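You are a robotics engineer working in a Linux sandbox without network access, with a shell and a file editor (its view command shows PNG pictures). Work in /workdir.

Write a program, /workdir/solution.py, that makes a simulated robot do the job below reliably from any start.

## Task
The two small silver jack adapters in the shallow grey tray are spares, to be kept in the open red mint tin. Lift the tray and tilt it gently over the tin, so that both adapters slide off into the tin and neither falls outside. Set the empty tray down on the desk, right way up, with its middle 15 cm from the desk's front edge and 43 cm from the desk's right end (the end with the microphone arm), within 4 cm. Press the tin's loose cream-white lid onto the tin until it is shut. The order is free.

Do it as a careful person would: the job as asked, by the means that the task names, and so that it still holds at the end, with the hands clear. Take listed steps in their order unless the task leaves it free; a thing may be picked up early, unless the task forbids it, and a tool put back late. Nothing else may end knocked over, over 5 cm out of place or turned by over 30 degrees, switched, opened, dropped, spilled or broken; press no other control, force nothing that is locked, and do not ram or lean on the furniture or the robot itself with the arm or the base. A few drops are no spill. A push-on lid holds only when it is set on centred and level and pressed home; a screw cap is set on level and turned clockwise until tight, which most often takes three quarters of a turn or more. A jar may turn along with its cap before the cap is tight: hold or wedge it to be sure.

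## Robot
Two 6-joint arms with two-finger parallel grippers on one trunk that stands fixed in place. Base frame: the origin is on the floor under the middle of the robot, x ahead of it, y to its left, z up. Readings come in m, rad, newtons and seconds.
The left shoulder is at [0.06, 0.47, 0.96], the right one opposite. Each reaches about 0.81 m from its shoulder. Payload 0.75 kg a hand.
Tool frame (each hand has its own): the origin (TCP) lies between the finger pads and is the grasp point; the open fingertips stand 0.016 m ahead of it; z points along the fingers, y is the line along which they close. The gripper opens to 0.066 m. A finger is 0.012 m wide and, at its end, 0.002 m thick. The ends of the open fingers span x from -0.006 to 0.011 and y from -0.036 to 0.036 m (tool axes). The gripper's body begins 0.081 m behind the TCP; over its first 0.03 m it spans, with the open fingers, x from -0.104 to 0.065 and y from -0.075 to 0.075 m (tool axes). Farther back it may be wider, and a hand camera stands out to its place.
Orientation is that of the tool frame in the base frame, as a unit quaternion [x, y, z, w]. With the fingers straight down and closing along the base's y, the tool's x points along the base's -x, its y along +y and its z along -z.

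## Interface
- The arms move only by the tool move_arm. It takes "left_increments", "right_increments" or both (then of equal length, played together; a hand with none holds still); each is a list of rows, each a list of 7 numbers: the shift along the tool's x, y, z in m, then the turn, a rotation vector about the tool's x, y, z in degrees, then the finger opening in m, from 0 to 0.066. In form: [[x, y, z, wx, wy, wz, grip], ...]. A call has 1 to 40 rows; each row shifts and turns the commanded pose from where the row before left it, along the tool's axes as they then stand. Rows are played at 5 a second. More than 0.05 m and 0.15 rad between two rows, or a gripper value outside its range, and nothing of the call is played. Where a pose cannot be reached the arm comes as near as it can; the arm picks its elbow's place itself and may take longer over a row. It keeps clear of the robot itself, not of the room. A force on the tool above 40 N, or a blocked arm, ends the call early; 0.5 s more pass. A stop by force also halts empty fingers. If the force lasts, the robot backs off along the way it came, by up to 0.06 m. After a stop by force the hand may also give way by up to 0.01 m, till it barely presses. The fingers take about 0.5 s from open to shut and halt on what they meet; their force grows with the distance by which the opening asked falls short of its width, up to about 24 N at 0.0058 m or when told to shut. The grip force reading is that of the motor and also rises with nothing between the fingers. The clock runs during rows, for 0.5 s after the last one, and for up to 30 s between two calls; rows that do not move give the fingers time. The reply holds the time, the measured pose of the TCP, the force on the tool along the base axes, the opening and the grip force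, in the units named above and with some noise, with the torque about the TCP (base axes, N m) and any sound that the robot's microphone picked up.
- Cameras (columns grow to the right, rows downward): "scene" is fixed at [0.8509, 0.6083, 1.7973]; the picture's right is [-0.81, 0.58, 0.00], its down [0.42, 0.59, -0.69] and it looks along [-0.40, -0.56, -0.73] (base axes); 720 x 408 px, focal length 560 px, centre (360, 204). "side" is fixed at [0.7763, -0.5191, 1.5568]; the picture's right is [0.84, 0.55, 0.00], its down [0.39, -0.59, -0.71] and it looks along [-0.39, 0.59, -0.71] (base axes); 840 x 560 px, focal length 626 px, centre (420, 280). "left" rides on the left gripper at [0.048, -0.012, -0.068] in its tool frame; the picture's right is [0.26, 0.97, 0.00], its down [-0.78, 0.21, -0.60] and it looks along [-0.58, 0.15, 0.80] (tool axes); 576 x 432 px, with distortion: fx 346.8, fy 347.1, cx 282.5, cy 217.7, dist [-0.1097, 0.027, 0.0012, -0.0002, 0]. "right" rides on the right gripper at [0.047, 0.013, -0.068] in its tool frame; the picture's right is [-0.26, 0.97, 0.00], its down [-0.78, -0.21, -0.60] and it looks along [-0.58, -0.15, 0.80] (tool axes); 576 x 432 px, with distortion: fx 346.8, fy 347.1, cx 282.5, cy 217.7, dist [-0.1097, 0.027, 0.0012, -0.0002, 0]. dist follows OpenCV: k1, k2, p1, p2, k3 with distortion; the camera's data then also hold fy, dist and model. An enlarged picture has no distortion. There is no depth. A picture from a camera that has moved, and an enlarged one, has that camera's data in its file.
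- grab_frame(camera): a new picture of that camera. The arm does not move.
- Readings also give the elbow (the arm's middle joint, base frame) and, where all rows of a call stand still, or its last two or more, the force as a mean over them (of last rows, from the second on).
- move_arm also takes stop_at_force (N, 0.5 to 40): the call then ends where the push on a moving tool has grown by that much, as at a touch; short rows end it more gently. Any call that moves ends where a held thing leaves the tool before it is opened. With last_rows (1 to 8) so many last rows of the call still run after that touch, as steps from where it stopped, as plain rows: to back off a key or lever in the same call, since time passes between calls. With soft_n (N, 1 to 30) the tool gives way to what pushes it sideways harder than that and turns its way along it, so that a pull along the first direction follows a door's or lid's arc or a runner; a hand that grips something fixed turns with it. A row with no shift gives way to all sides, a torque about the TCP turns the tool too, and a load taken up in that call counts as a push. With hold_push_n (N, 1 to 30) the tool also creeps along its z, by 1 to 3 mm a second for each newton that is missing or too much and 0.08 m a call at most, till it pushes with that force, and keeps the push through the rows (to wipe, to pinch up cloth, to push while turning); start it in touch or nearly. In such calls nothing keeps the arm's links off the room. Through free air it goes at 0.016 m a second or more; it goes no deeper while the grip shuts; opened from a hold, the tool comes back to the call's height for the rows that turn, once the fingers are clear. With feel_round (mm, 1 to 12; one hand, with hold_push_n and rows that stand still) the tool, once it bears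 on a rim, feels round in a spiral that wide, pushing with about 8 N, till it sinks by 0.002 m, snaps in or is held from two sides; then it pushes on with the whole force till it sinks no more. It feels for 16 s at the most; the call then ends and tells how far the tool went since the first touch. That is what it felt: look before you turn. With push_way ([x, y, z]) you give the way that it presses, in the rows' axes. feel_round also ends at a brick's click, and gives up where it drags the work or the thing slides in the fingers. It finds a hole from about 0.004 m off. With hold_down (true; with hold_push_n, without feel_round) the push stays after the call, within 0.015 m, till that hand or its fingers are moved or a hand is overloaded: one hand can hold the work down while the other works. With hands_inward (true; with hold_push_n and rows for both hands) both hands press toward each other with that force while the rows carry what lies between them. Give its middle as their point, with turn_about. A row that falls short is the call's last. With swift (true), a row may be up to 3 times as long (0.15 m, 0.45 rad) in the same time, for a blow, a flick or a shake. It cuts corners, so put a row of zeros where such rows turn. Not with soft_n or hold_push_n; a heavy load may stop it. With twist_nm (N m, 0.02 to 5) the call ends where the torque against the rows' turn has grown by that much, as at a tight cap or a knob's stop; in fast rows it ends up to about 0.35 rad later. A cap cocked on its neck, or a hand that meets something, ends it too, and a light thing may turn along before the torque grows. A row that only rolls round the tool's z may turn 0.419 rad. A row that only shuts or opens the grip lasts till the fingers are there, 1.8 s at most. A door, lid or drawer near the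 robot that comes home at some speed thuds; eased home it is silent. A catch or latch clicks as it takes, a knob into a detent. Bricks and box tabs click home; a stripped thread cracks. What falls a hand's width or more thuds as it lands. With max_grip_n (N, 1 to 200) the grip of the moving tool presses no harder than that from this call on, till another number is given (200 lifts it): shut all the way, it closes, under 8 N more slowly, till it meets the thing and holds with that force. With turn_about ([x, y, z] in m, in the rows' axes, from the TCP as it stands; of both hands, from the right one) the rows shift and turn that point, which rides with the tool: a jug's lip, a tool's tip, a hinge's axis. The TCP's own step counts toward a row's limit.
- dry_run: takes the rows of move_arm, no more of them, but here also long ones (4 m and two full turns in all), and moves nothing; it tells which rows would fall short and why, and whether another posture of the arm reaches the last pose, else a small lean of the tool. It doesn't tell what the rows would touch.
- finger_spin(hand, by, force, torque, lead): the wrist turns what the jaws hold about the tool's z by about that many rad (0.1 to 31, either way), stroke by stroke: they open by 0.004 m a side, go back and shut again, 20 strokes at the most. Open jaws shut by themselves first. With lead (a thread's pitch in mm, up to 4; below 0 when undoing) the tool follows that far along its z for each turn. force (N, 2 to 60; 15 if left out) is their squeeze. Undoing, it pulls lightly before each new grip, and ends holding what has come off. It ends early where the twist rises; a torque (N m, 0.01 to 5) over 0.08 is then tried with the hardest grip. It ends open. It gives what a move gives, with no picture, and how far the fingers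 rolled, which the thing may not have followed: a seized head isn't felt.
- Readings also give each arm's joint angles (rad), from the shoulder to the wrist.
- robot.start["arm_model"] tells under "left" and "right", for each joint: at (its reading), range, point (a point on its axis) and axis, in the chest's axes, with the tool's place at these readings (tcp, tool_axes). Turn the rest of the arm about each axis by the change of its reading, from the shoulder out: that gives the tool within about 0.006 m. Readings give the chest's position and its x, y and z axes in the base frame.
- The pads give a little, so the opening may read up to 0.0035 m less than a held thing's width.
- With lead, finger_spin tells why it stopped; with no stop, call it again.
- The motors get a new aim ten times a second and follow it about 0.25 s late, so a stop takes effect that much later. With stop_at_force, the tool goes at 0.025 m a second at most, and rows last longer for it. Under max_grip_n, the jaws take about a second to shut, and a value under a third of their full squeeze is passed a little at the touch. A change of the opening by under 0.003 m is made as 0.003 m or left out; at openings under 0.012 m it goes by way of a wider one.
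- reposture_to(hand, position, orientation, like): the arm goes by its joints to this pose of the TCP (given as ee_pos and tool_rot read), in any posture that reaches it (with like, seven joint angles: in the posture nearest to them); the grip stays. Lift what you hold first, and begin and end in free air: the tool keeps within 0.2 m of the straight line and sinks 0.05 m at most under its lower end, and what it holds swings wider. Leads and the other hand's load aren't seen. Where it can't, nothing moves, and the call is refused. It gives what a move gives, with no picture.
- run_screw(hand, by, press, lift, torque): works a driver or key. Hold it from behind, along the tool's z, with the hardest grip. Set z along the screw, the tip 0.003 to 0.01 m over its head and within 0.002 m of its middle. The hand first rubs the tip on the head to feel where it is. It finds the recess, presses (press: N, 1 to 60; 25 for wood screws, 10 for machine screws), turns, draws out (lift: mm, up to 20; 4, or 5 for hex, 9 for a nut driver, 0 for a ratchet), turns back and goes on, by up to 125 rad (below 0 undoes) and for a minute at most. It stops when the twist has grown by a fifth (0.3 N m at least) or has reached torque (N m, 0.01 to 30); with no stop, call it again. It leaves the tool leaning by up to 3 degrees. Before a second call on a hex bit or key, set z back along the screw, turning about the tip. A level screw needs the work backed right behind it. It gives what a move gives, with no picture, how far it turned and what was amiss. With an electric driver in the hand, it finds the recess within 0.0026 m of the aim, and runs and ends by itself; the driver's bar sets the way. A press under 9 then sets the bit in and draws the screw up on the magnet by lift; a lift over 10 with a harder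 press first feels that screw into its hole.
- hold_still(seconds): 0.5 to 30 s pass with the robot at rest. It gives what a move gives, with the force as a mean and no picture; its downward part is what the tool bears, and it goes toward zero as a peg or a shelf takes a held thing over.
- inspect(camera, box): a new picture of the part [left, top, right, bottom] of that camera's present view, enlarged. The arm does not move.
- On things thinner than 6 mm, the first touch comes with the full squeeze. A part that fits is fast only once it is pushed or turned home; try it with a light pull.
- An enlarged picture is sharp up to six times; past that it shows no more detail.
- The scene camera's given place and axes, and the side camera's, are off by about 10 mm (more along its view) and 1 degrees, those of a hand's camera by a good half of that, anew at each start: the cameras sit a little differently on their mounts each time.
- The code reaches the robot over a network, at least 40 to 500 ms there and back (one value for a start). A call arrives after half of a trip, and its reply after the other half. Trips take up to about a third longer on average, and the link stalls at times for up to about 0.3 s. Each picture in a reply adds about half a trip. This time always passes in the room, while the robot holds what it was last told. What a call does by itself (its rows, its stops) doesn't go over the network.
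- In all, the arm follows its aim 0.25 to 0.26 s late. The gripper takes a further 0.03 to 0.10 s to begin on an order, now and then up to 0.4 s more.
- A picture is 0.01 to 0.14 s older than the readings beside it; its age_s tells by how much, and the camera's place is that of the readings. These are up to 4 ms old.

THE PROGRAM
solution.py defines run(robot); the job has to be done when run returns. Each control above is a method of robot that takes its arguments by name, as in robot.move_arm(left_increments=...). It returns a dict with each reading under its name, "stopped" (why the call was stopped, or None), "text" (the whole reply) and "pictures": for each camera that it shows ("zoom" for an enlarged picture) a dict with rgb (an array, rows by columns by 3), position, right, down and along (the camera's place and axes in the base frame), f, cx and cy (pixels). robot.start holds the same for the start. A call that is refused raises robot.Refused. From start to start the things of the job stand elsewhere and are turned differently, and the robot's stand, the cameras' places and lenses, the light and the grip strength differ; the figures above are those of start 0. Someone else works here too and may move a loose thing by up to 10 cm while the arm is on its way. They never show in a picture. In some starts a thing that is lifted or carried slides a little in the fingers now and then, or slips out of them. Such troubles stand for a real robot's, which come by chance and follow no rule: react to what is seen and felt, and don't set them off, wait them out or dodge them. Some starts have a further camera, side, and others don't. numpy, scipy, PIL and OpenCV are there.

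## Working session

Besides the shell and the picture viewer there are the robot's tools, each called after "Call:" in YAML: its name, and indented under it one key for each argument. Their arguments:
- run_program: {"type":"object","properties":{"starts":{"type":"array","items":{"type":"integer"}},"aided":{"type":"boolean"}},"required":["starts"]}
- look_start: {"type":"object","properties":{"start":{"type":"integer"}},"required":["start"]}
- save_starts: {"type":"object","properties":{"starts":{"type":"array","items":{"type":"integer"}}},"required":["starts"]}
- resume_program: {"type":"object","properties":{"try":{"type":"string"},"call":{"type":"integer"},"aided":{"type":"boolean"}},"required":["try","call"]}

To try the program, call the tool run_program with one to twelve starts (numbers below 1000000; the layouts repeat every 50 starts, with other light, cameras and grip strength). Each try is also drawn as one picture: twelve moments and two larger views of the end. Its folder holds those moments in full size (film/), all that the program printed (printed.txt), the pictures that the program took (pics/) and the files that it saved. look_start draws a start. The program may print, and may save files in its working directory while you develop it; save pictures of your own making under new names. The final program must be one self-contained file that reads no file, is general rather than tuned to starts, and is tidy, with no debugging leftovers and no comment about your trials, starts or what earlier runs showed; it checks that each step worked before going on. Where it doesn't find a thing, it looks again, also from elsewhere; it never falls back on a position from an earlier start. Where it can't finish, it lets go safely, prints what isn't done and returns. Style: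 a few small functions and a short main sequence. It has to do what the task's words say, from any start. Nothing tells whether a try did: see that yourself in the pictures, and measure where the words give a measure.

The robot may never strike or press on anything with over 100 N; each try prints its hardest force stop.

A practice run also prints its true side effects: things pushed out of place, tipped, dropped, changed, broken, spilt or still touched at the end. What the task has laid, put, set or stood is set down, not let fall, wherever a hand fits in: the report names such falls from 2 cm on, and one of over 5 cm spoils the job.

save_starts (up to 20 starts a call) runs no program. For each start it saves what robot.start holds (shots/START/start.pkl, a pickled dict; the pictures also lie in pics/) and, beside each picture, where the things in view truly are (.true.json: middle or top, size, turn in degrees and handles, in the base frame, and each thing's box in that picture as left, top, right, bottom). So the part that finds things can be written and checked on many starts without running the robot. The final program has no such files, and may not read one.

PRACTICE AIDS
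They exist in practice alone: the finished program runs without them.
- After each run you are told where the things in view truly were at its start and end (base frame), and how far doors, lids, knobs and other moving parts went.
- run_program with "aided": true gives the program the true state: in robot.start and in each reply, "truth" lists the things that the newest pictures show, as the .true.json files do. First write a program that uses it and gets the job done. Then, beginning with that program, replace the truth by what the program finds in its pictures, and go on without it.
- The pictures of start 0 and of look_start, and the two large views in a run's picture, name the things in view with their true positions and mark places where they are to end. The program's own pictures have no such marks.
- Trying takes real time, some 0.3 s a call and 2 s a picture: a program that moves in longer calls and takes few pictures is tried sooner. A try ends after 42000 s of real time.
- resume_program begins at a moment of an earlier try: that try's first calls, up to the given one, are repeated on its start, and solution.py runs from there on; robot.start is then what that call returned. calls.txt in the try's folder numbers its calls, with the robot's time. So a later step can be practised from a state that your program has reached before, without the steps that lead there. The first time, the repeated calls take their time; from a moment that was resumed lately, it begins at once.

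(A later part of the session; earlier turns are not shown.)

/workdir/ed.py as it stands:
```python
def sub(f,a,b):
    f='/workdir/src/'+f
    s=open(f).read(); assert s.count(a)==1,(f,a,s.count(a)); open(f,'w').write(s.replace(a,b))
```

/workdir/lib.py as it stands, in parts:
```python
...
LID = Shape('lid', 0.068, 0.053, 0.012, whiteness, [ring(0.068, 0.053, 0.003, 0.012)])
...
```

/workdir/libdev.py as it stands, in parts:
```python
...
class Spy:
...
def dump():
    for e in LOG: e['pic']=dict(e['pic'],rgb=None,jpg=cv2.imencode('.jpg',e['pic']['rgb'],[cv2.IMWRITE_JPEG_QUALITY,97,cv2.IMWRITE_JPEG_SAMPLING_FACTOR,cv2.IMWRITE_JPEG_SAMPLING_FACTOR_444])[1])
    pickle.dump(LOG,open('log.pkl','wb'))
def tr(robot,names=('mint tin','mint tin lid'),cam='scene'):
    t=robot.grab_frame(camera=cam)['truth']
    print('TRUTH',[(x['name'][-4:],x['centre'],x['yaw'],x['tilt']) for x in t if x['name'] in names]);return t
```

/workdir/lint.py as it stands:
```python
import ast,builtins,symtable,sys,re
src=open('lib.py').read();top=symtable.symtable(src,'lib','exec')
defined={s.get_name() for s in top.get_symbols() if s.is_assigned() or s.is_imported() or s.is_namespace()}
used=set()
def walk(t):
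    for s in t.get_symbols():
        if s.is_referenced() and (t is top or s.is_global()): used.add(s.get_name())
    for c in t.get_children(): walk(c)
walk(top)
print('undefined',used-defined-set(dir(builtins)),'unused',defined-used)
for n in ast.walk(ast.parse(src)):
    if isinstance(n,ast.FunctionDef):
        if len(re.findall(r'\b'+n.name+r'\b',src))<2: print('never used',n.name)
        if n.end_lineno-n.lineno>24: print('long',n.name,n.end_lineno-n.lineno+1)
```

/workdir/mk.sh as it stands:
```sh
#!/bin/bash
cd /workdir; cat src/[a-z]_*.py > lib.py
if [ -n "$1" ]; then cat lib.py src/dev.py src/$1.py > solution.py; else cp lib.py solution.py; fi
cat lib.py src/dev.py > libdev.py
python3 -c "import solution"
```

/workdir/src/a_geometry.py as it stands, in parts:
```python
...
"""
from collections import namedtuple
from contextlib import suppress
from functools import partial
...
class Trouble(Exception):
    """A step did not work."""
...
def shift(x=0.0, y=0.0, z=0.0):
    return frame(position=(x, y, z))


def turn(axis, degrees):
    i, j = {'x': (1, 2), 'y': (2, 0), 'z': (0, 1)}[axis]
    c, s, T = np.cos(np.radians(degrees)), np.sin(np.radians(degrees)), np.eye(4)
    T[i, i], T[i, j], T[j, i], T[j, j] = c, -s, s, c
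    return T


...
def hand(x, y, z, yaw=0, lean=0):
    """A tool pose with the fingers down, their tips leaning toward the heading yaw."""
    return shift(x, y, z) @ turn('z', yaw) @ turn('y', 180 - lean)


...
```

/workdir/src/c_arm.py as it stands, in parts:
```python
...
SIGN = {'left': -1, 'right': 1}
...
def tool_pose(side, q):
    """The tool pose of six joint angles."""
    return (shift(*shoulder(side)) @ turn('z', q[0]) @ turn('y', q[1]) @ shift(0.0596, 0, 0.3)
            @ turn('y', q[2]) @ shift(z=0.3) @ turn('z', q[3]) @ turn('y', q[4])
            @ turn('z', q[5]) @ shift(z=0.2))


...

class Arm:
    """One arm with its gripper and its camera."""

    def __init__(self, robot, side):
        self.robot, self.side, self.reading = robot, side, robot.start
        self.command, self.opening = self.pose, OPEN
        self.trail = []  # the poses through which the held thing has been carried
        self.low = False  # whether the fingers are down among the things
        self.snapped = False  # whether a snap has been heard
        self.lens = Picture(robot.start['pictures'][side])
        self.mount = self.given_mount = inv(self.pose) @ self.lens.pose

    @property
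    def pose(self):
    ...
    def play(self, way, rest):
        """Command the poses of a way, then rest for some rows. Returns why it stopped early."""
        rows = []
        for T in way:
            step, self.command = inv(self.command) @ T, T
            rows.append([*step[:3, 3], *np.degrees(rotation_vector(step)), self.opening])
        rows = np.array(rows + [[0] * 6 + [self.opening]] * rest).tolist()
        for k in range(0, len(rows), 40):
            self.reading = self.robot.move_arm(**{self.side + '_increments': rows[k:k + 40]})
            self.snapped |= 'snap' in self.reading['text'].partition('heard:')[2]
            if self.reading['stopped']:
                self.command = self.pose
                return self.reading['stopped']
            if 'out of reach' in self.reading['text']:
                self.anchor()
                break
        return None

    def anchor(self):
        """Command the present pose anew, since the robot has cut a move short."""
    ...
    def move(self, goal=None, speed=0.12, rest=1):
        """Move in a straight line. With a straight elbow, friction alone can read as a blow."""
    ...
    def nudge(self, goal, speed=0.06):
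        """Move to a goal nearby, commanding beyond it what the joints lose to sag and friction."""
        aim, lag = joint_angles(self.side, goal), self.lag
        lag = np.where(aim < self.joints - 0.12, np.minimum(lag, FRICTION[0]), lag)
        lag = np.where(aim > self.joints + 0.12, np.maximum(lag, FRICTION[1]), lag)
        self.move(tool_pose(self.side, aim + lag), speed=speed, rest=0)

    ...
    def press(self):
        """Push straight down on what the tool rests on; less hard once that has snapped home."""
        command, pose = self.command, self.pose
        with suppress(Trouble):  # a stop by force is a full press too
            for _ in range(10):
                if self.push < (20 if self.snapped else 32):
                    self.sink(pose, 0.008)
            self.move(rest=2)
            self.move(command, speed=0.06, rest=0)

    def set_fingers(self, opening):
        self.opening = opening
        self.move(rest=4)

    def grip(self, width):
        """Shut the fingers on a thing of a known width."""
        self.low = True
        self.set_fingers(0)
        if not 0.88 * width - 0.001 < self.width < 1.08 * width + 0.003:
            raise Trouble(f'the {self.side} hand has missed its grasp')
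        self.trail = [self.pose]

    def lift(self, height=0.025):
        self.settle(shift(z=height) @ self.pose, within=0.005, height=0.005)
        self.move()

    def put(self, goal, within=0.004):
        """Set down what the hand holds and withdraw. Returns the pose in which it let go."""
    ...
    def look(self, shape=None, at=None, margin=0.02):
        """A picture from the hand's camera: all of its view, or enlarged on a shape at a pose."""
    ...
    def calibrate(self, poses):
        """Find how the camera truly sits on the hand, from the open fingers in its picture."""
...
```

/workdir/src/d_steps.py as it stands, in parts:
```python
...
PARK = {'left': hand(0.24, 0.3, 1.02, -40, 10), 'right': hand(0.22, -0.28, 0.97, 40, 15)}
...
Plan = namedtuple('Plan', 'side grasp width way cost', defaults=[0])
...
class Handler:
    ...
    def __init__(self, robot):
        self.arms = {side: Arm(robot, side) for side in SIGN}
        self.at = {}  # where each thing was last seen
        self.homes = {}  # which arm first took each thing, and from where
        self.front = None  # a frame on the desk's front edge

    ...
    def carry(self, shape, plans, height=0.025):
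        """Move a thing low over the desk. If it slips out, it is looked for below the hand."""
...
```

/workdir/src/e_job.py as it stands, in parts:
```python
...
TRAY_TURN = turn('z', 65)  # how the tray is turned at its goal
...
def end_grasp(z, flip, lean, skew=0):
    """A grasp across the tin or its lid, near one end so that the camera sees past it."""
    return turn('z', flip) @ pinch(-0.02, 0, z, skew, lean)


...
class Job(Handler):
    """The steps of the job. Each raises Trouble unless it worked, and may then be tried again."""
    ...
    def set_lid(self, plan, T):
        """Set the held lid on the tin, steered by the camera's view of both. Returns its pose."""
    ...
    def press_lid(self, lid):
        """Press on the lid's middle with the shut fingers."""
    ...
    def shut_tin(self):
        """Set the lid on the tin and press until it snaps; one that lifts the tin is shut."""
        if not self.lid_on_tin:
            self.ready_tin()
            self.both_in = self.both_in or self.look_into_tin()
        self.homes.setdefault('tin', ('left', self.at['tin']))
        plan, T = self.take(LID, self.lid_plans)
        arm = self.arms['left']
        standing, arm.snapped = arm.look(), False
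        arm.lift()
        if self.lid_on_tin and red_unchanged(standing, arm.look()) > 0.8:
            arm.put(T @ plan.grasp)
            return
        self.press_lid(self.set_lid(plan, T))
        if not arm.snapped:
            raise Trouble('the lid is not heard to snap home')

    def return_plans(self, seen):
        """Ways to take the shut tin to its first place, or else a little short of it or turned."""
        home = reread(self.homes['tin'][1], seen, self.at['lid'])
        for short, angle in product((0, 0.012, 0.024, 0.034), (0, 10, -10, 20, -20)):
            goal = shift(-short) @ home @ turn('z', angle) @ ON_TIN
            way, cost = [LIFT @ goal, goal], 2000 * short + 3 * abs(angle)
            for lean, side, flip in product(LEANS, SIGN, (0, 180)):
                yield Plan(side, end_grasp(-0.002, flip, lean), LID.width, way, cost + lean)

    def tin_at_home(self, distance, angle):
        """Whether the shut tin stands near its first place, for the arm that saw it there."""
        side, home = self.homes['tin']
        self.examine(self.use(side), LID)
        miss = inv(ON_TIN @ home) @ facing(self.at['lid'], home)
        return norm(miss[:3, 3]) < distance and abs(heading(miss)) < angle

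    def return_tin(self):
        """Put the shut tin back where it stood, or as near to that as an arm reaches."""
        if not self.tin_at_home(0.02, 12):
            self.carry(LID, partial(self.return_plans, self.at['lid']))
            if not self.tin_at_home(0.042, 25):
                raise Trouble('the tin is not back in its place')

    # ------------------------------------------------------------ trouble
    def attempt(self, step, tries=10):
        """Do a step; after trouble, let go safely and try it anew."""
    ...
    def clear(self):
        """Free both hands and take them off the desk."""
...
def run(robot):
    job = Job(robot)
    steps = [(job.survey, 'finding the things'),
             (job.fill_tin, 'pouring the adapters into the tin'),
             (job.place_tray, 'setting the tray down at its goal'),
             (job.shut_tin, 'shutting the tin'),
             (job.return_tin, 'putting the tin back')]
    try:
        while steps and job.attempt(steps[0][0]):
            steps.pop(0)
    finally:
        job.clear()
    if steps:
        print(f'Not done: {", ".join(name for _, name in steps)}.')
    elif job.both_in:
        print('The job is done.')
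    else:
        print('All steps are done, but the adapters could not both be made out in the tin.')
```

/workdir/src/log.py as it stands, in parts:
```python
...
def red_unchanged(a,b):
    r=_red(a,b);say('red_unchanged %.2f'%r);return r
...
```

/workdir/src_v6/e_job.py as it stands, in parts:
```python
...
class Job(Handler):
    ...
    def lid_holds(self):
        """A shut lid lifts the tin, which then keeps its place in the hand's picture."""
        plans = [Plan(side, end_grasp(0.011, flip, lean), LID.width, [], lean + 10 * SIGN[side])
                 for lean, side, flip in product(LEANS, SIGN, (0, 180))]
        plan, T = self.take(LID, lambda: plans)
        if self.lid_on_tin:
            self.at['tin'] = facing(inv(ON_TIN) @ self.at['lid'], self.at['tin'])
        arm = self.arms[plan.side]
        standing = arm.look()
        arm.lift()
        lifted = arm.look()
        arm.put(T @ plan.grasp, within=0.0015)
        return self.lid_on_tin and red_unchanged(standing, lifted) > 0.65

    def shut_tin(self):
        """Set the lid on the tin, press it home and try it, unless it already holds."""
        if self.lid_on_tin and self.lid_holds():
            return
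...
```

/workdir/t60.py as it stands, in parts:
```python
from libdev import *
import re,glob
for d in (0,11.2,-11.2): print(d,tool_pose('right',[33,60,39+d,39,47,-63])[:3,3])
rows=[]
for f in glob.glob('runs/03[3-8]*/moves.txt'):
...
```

```bash
cd /workdir; cp -r src src_v9; cat > e1.py <<'EOF'
from ed import sub
sub('a_geometry.py', "from collections import namedtuple\n", "import re\nfrom collections import namedtuple\n")
sub('c_arm.py', '''class Arm:
    """One arm with its gripper and its camera."""

    def __init__(self, robot, side):
        self.robot, self.side, self.reading = robot, side, robot.start
''', '''class Ear:
    """Follows the lid by its sounds: it snaps home and pops loose."""

    def __init__(self):
        self.shut = False

    def listen(self, reading):
        for sound in re.findall('snap|pop', reading['text'].partition('heard:')[2]):
            self.shut = sound == 'snap'


class Arm:
    """One arm with its gripper and its camera."""

    def __init__(self, robot, side, ear):
        self.robot, self.side, self.ear, self.reading = robot, side, ear, robot.start
''')
sub('c_arm.py', "        self.snapped = False  # whether a snap has been heard\n", "")
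sub('c_arm.py', "        rows = []\n        for T in way:", "        rows, shut = [], self.ear.shut\n        for T in way:")
sub('c_arm.py', "            self.snapped |= 'snap' in self.reading['text'].partition('heard:')[2]\n", "            self.ear.listen(self.reading)\n")
sub('c_arm.py', "                break\n        return None\n", "                break\n        return 'made the lid pop loose' if shut and not self.ear.shut else None\n")
sub('c_arm.py', "(20 if self.snapped else 32)", "(20 if self.ear.shut else 32)")
sub('c_arm.py', '''        self.set_fingers(0)
        if not 0.88''', '''        self.set_fingers(0)
        if self.width > width + 0.002:  # a finger sticks on what it rests on
            self.nudge(shift(z=0.002) @ self.pose)
            self.move(rest=4)
        if not 0.88''')
sub('d_steps.py', "        self.arms = {side: Arm(robot, side) for side in SIGN}\n", "        self.ear = Ear()\n        self.arms = {side: Arm(robot, side, self.ear) for side in SIGN}\n")
sub('e_job.py', '''        standing, arm.snapped = arm.look(), False
        arm.lift()
        if self.lid_on_tin and red_unchanged(standing, arm.look()) > 0.8:
            arm.put(T @ plan.grasp)
            return
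        self.press_lid(self.set_lid(plan, T))
        if not arm.snapped:
''', '''        standing = arm.look()
        arm.lift()
        self.ear.shut = self.lid_on_tin and red_unchanged(standing, arm.look()) > 0.8
        if self.ear.shut:
            arm.put(T @ plan.grasp)
        else:
            self.press_lid(self.set_lid(plan, T))
        if not self.ear.shut:
''')
sub('e_job.py', '''                yield Plan(side, end_grasp(-0.002, flip, lean), LID.width, way, cost + lean)
''', '''                grasp = end_grasp(0.0001 * (lean - 30), flip, lean)  # the pads on the lid's sides
                yield Plan(side, grasp, LID.width, way, cost + lean)
''')
sub('e_job.py', '''        if not self.tin_at_home(0.02, 12):
            self.carry(LID, partial(self.return_plans, self.at['lid']))
            if not self.tin_at_home(0.042, 25):
                raise Trouble('the tin is not back in its place')
''', '''        if not self.ear.shut:
            self.shut_tin()
        if not self.tin_at_home(0.02, 12):
            self.carry(LID, partial(self.return_plans, self.at['lid']))
            if not (self.ear.shut and self.tin_at_home(0.042, 25)):
                raise Trouble('the tin is not back in its place with its lid shut')
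''')
sub('e_job.py', "(job.return_tin, 'putting the tin back')", "(job.return_tin, 'putting the tin back with its lid shut')")
EOF
python3 e1.py; ./mk.sh; python3 lint.py; grep -h -o "heard.*" runs/0[45]*/trace.txt | sort | uniq -c
cat > src/exp17.py <<'EOF'

exec(open('/workdir/src/log.py').read()) if False else None
EOF
cat src/log.py > src/exp17.py; cat >> src/exp17.py <<'EOF'
def run(robot):
    pics={}
    for s in ('left','right'): pics.update(robot.grab_frame(camera=s)['pictures'])
    robot.start['pictures']=pics
    robot=Spy(robot);job=Job(robot)
    try:
        r,l=job.arms['right'],job.arms['left']
        r.command=tool_pose('right',r.joints+np.array([-0.1, 0.7, 0.2, 0.4, -0.2, -0.3]));r.opening=0;r.low=True
        l.command=PARK['left']
        job.clear()
        for side, xs in (('right', (0.19, 0.23, 0.15)), ('left', (0.29, 0.25, 0.33))):
            job.arms[side].calibrate(hand(x, -0.21 * SIGN[side], 1.08, -20, 5) for x in xs)
        job.front=shift(.34,-.185,.8)
        job.at={'tin':shift(.434,-.021,.8)@turn('z',81),'lid':shift(.434,-.008,.87)@turn('z',85),'tray':shift(.474,-.3,.8)@TRAY_TURN}
        job.homes={'tin':('right',shift(.605,.019,.8)@turn('z',64))}
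        print(job.attempt(job.return_tin),job.ear.shut);job.clear()
    finally: dump()
EOF
./mk.sh exp17
```

```text
undefined set() unused {'run'}
      1 heard: pop
     65 heard: snap
      2 heard: thud
```

Call:
resume_program:
  try: "050_start75"
  call: 355
  aided: true

```text
start 75: the program ran to its end; ended at 639 s after 67 calls; force stops 0; side effects: none; picture: runs/054_start75/film.png
truly, at the start (base frame, m): badge blank tray middle [0.5, -0.18, 0.807], turned -90.0 degrees; mint tin middle [0.598, 0.013, 0.835], turned 69.0 degrees; jack adapter middle [0.5, -0.196, 0.809], turned -90.0 degrees; jack adapter middle [0.509, -0.171, 0.809], turned -90.0 degrees; studio desk top [0.52, -0.01, 0.8], turned -90.0 degrees; microphone boom middle [0.522, -0.336, 1.223], turned to 45.0 degrees (shut -5.0, open 45.0); mint tin lid middle [0.5, 0.1, 0.806], turned -90.0 degrees; headphones middle [0.521, 0.345, 0.842], turned -70.0 degrees
truly, at the end (base frame, m): badge blank tray middle [0.474, -0.301, 0.807], turned -117.0 degrees; mint tin middle [0.614, 0.009, 0.835], turned 62.0 degrees; studio desk top [0.52, -0.01, 0.8], turned -90.0 degrees; headphones middle [0.521, 0.345, 0.842], turned -70.0 degrees; right arrow key middle [0.367, -0.091, 0.678], slid to -0.0 (shut 0.0, open 0.002); down arrow key middle [0.367, -0.072, 0.678], slid to -0.0 (shut 0.0, open 0.002); headphone lead middle [0.495, 0.523, 0.808]; microphone arm middle [0.395, -0.629, 0.965], turned to -20.0 degrees (shut -20.0, open 80.0); up arrow key middle [0.387, -0.072, 0.678], slid to -0.0 (shut 0.0, open 0.002); left arrow key middle [0.367, -0.052, 0.678], slid to -0.0 (shut 0.0, open 0.002); microphone boom middle [0.522, -0.336, 1.223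], turned to 45.0 degrees (shut -5.0, open 45.0); computer mouse middle [0.44, -0.48, 0.679], turned -98.0 degrees; right control key middle [0.367, 0.004, 0.678], slid to -0.0 (shut 0.0, open 0.002); right shift key middle [0.391, -0.006, 0.678], slid to -0.0 (shut 0.0, open 0.002); enter key middle [0.412, -0.013, 0.678], slid to -0.0 (shut 0.0, open 0.002)
truly, parts that move: microphone boom turns from -5 (shut) to 45 (open) degrees: 45 at the start, 45 to 45 on the way, 45 at the end; full stop key slides from 0 (shut) to 2 (open) mm: -0 at the start, -0 to -0 on the way, -0 at the end; comma key slides from 0 (shut) to 2 (open) mm: -0 at the start, -0 to -0 on the way, -0 at the end; m key slides from 0 (shut) to 2 (open) mm: -0 at the start, -0 to -0 on the way, -0 at the end; n key slides from 0 (shut) to 2 (open) mm: -0 at the start, -0 to -0 on the way, -0 at the end; space bar slides from 0 (shut) to 2 (open) mm: -0 at the start, -0 to -0 on the way, -0 at the end; b key slides from 0 (shut) to 2 (open) mm: -0 at the start, -0 to -0 on the way, -0 at the end; v key slides from 0 (shut) to 2 (open) mm: -0 at the start, -0 to -0 on the way, -0 at the end
True True
```

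```bash
cd /workdir; cut -c1-140 runs/054_start75/trace.txt
```

```text
5 #0 cal 1.00 -3,-4,-4
7 #1 cal 0.96 0,0,-3
11 #2 examine lid 0.92 431,-28,879/-3,1,80 G -9,7,9 E -1,-19,9/-2
13 #3 take lid 0.79 437,-23,870/-4,2,82 G 6,6,-8 E 4,-13,0/0
16 grip left 0.0521
16 took lid left lean 40 to 431,-28,895/0,0,80
20 red_unchanged 0.99
29 touch left -0,-2,-0 4
36 #4 examine lid 0.97 439,-9,864/-4,3,85 G 5,1,-6 E 4,2,-6/4
39 #5 examine lid 0.97 441,-9,864/-4,3,85 G 5,3,-6 E 6,2,-6/4
41 #6 take lid 0.87 427,-2,856/-5,1,86 G -14,8,-8 E -8,9,-14/5
46 grip right 0.0518
46 took lid right lean 50 to 607,19,870/0,0,64
57 touch right 0,2,-1 6
64 #7 examine lid 0.88 612,15,866/-5,3,67 G 12,8,-4 E -2,6,-4/5
64 ==== STEP return_tin True [('tin', '614,9,800', 62), ('lid', '614,9,870', -118)]
```

```bash
cd /workdir; cat > src/exp18.py <<'EOF'

def run(robot):
    print([l for l in robot.start['text'].split('\n') if 'heard' in l or 'right_width' in l])
    tr(robot)
    r=robot.move_arm(right_increments=[[0,0,0,0,0,0,0.066]]*4);print([l for l in r['text'].split('\n') if 'heard' in l])
    tr(robot)
    for k in range(6):
        r=robot.move_arm(right_increments=[[0,0,0,0,0,0,0]]*4);print(r['right_width'],[l for l in r['text'].split('\n') if 'heard' in l])
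        r=robot.move_arm(right_increments=[[0,0,0,0,0,0,0.066]]*4);print([l for l in r['text'].split('\n') if 'heard' in l])
        tr(robot)
EOF
./mk.sh exp18
```

```text
(no output)
```

Call:
resume_program:
  try: "050_start75"
  call: 355
  aided: true

```text
start 75: the program ran to its end; ended at 565 s after 21 calls; force stops 0; side effects: red tin was pushed out of place; picture: runs/055_start75/film.png
truly, at the start (base frame, m): badge blank tray middle [0.5, -0.18, 0.807], turned -90.0 degrees; mint tin middle [0.598, 0.013, 0.835], turned 69.0 degrees; jack adapter middle [0.5, -0.196, 0.809], turned -90.0 degrees; jack adapter middle [0.509, -0.171, 0.809], turned -90.0 degrees; studio desk top [0.52, -0.01, 0.8], turned -90.0 degrees; microphone boom middle [0.522, -0.336, 1.223], turned to 45.0 degrees (shut -5.0, open 45.0); mint tin lid middle [0.5, 0.1, 0.806], turned -90.0 degrees; headphones middle [0.521, 0.345, 0.842], turned -70.0 degrees
truly, at the end (base frame, m): badge blank tray middle [0.474, -0.301, 0.807], turned -117.0 degrees; mint tin middle [0.43, -0.008, 0.835], turned 81.0 degrees; studio desk top [0.52, -0.01, 0.8], turned -90.0 degrees; mint tin lid middle [0.43, -0.008, 0.876], turned -99.0 degrees; full stop key middle [0.391, 0.054, 0.678], slid to -0.0 (shut 0.0, open 0.002); comma key middle [0.391, 0.073, 0.678], slid to -0.0 (shut 0.0, open 0.002); computer keyboard middle [0.409, 0.07, 0.667], turned -90.0 degrees; m key middle [0.391, 0.093, 0.678], slid to -0.0 (shut 0.0, open 0.002); n key middle [0.391, 0.112, 0.678], slid to -0.0 (shut 0.0, open 0.002); space bar middle [0.367, 0.11, 0.678], slid to -0.0 (shut 0.0, open 0.002); b key middle [0.391, 0.132, 0.678], slid to -0.0 (shut 0.0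, open 0.002); v key middle [0.391, 0.151, 0.678], slid to -0.0 (shut 0.0, open 0.002); keyboard tray middle [0.6, -0.012, 0.649], slid to 0.0 (shut 0.0, open 0.26); c key middle [0.391, 0.171, 0.678], slid to -0.0 (shut 0.0, open 0.002); chorus pedal footswitch middle [0.696, -0.117, 0.847], slid to -0.0 (shut 0.0, open 0.004); gate pedal footswitch middle [0.666, -0.192, 0.847], slid to -0.0 (shut 0.0, open 0.004)
truly, parts that move: microphone boom turns from -5 (shut) to 45 (open) degrees: 45 at the start, 45 to 45 on the way, 45 at the end; full stop key slides from 0 (shut) to 2 (open) mm: -0 at the start, -0 to -0 on the way, -0 at the end; comma key slides from 0 (shut) to 2 (open) mm: -0 at the start, -0 to -0 on the way, -0 at the end; m key slides from 0 (shut) to 2 (open) mm: -0 at the start, -0 to -0 on the way, -0 at the end; n key slides from 0 (shut) to 2 (open) mm: -0 at the start, -0 to -0 on the way, -0 at the end; space bar slides from 0 (shut) to 2 (open) mm: -0 at the start, -0 to -0 on the way, -0 at the end; b key slides from 0 (shut) to 2 (open) mm: -0 at the start, -0 to -0 on the way, -0 at the end; v key slides from 0 (shut) to 2 (open) mm: -0 at the start, -0 to -0 on the way, -0 at the end
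['right_width: 0.0498']
TRUTH [(' tin', [0.432, -0.01, 0.835], 81.0, 0), (' lid', [0.432, -0.01, 0.876], -98.0, 0)]
[]
TRUTH [(' tin', [0.432, -0.009, 0.835], 81.0, 0), (' lid', [0.432, -0.009, 0.876], -98.0, 0)]
0.0493 []
[]
TRUTH [(' tin', [0.431, -0.009, 0.835], 81.0, 0), (' lid', [0.431, -0.009, 0.876], -98.0, 0)]
0.0493 []
[]
TRUTH [(' tin', [0.431, -0.009, 0.835], 81.0, 0), (' lid', [0.431, -0.009, 0.876], -98.0, 0)]
0.0493 []
[]
TRUTH [(' tin', [0.431, -0.009, 0.835], 81.0, 0), (' lid', [0.431, -0.009, 0.876], -98.0, 0)]
0.0493 []
[]
TRUTH [(' tin', [0.431, -0.008, 0.835], 81.0, 0), (' lid', [0.431, -0.008, 0.876], -98.0, 0)]
0.049 []
[]
TRUTH [(' tin', [0.431, -0.008, 0.835], 81.0, 0), (' lid', [0.431, -0.008, 0.876], -99.0, 0)]
0.049 []
[]
TRUTH [(' tin', [0.43, -0.008, 0.835], 81.0, 0), (' lid', [0.43, -0.008, 0.876], -99.0, 0)]
```

```bash
cd /workdir; python3 - <<'EOF'
s=open('src/exp17.py').read()
s=s.replace("r.command=tool_pose('right',r.joints+np.array([-0.1, 0.7, 0.2, 0.4, -0.2, -0.3]));r.opening=0;r.low=True\n        l.command=PARK['left']",
"r.command=PARK['right'];l.command=tool_pose('left',l.joints+np.array([0,-1.7,0,0,0,0]))")
s=s.replace("        print(job.attempt(job.return_tin)","""        job.ear.shut=True;listen=job.ear.listen;fired=[]
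        def fake(reading):
            if not fired and reading['right_width']<0.055:
                fired.append(1);reading=dict(reading,text=reading['text']+'\\nheard: pop')
            listen(reading)
        job.ear.listen=fake
        print(job.attempt(job.return_tin)""")
open('src/exp19.py','w').write(s)
EOF
./mk.sh exp19
```

```text
(no output)
```

Call:
resume_program:
  try: "050_start75"
  call: 323
  aided: true

```text
start 75: the program ran to its end; ended at 652 s after 114 calls; force stops 0; side effects: none; picture: runs/056_start75/film.png
truly, at the start (base frame, m): badge blank tray middle [0.5, -0.18, 0.807], turned -90.0 degrees; mint tin middle [0.598, 0.013, 0.835], turned 69.0 degrees; jack adapter middle [0.5, -0.196, 0.809], turned -90.0 degrees; jack adapter middle [0.509, -0.171, 0.809], turned -90.0 degrees; studio desk top [0.52, -0.01, 0.8], turned -90.0 degrees; microphone boom middle [0.522, -0.336, 1.223], turned to 45.0 degrees (shut -5.0, open 45.0); mint tin lid middle [0.5, 0.1, 0.806], turned -90.0 degrees; headphones middle [0.521, 0.345, 0.842], turned -70.0 degrees
truly, at the end (base frame, m): badge blank tray middle [0.474, -0.301, 0.807], turned -117.0 degrees; mint tin middle [0.616, 0.011, 0.835], turned 64.0 degrees; jack adapter middle [0.622, 0.015, 0.808], turned 41.0 degrees; jack adapter middle [0.606, 0.023, 0.808], turned 59.0 degrees; studio desk top [0.52, -0.01, 0.8], turned -90.0 degrees; headphones middle [0.521, 0.345, 0.842], turned -70.0 degrees; right arrow key middle [0.367, -0.091, 0.678], slid to -0.0 (shut 0.0, open 0.002); down arrow key middle [0.367, -0.072, 0.678], slid to -0.0 (shut 0.0, open 0.002); headphone lead middle [0.495, 0.523, 0.808]; microphone arm middle [0.395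, -0.629, 0.965], turned to -20.0 degrees (shut -20.0, open 80.0); up arrow key middle [0.387, -0.072, 0.678], slid to -0.0 (shut 0.0, open 0.002); left arrow key middle [0.367, -0.052, 0.678], slid to -0.0 (shut 0.0, open 0.002); microphone boom middle [0.522, -0.336, 1.223], turned to 45.0 degrees (shut -5.0, open 45.0); computer mouse middle [0.44, -0.48, 0.679], turned -98.0 degrees; right control key middle [0.367, 0.004, 0.678], slid to -0.0 (shut 0.0, open 0.002); right shift key middle [0.391, -0.006, 0.678], slid to -0.0 (shut 0.0, open 0.002)
truly, parts that move: microphone boom turns from -5 (shut) to 45 (open) degrees: 45 at the start, 45 to 45 on the way, 45 at the end; left alt key slides from 0 (shut) to 2 (open) mm: -0 at the start, -0 to -0 on the way, -0 at the end; left control key slides from 0 (shut) to 2 (open) mm: -0 at the start, -0 to -0 on the way, -0 at the end; function key slides from 0 (shut) to 2 (open) mm: -0 at the start, -0 to -0 on the way, -0 at the end; space bar slides from 0 (shut) to 2 (open) mm: -0 at the start, -0 to -0 on the way, -0 at the end; right alt key slides from 0 (shut) to 2 (open) mm: -0 at the start, -0 to -0 on the way, -0 at the end; right arrow key slides from 0 (shut) to 2 (open) mm: -0 at the start, -0 to -0 on the way, -0 at the end; down arrow key slides from 0 (shut) to 2 (open) mm: -0 at the start, -0 to -0 on the way, -0 at the end
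Trouble: the right arm has made the lid pop loose.
True True
```

```bash
cd /workdir; grep -v set_lid runs/056_start75/trace.txt | cut -c1-140; ./mk.sh log
```

```text
3 #0 cal 1.00 -3,-3,-5
5 #1 cal 0.95 1,0,-3
9 #2 examine lid 0.97 435,-8,866/-4,3,86 G 4,-0,-4 E 4,3,-5/5
12 #3 examine lid 0.98 435,-8,866/-4,3,86 G 3,-0,-4 E 5,3,-5/5
14 #4 take lid 0.87 421,-1,858/-5,1,86 G -14,7,-8 E -10,10,-13/5
17 STOP right elbow 97 made the lid pop loose
17 move TROUBLE the right arm has made the lid pop loose
17 grip TROUBLE the right arm has made the lid pop loose
17 take TROUBLE the right arm has made the lid pop loose
23 #5 examine lid 0.91 433,-29,879/-3,1,80 G -8,9,9 E -1,-18,8/-2
25 #6 take lid 0.77 439,-23,872/-4,2,82 G 6,5,-8 E 6,-12,1/-0
28 grip left 0.0521
28 took lid left lean 40 to 433,-29,895/0,0,80
32 red_unchanged 0.31
56 touch left 1,-2,1 6
60 LIDON 0,-0,71/0,0,-1
71 touch left 1,-1,1 8
74 SOUND heard: snap
78 press None
83 #14 examine lid 0.97 442,-10,864/-4,3,86 G 7,2,-6 E 4,2,-6/4
86 #15 examine lid 0.97 442,-10,864/-4,3,86 G 7,3,-6 E 5,2,-6/4
88 #16 take lid 0.87 428,-3,857/-4,1,87 G -14,7,-8 E -9,9,-13/5
93 grip right 0.0521
93 took lid right lean 50 to 606,19,870/0,0,64
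104 touch right 0,1,3 7
111 #17 examine lid 0.92 614,16,866/-5,3,67 G 11,6,-4 E -2,6,-4/4
111 ==== STEP return_tin True [('tin', '616,11,800', 64), ('lid', '616,11,870', -117)]
```

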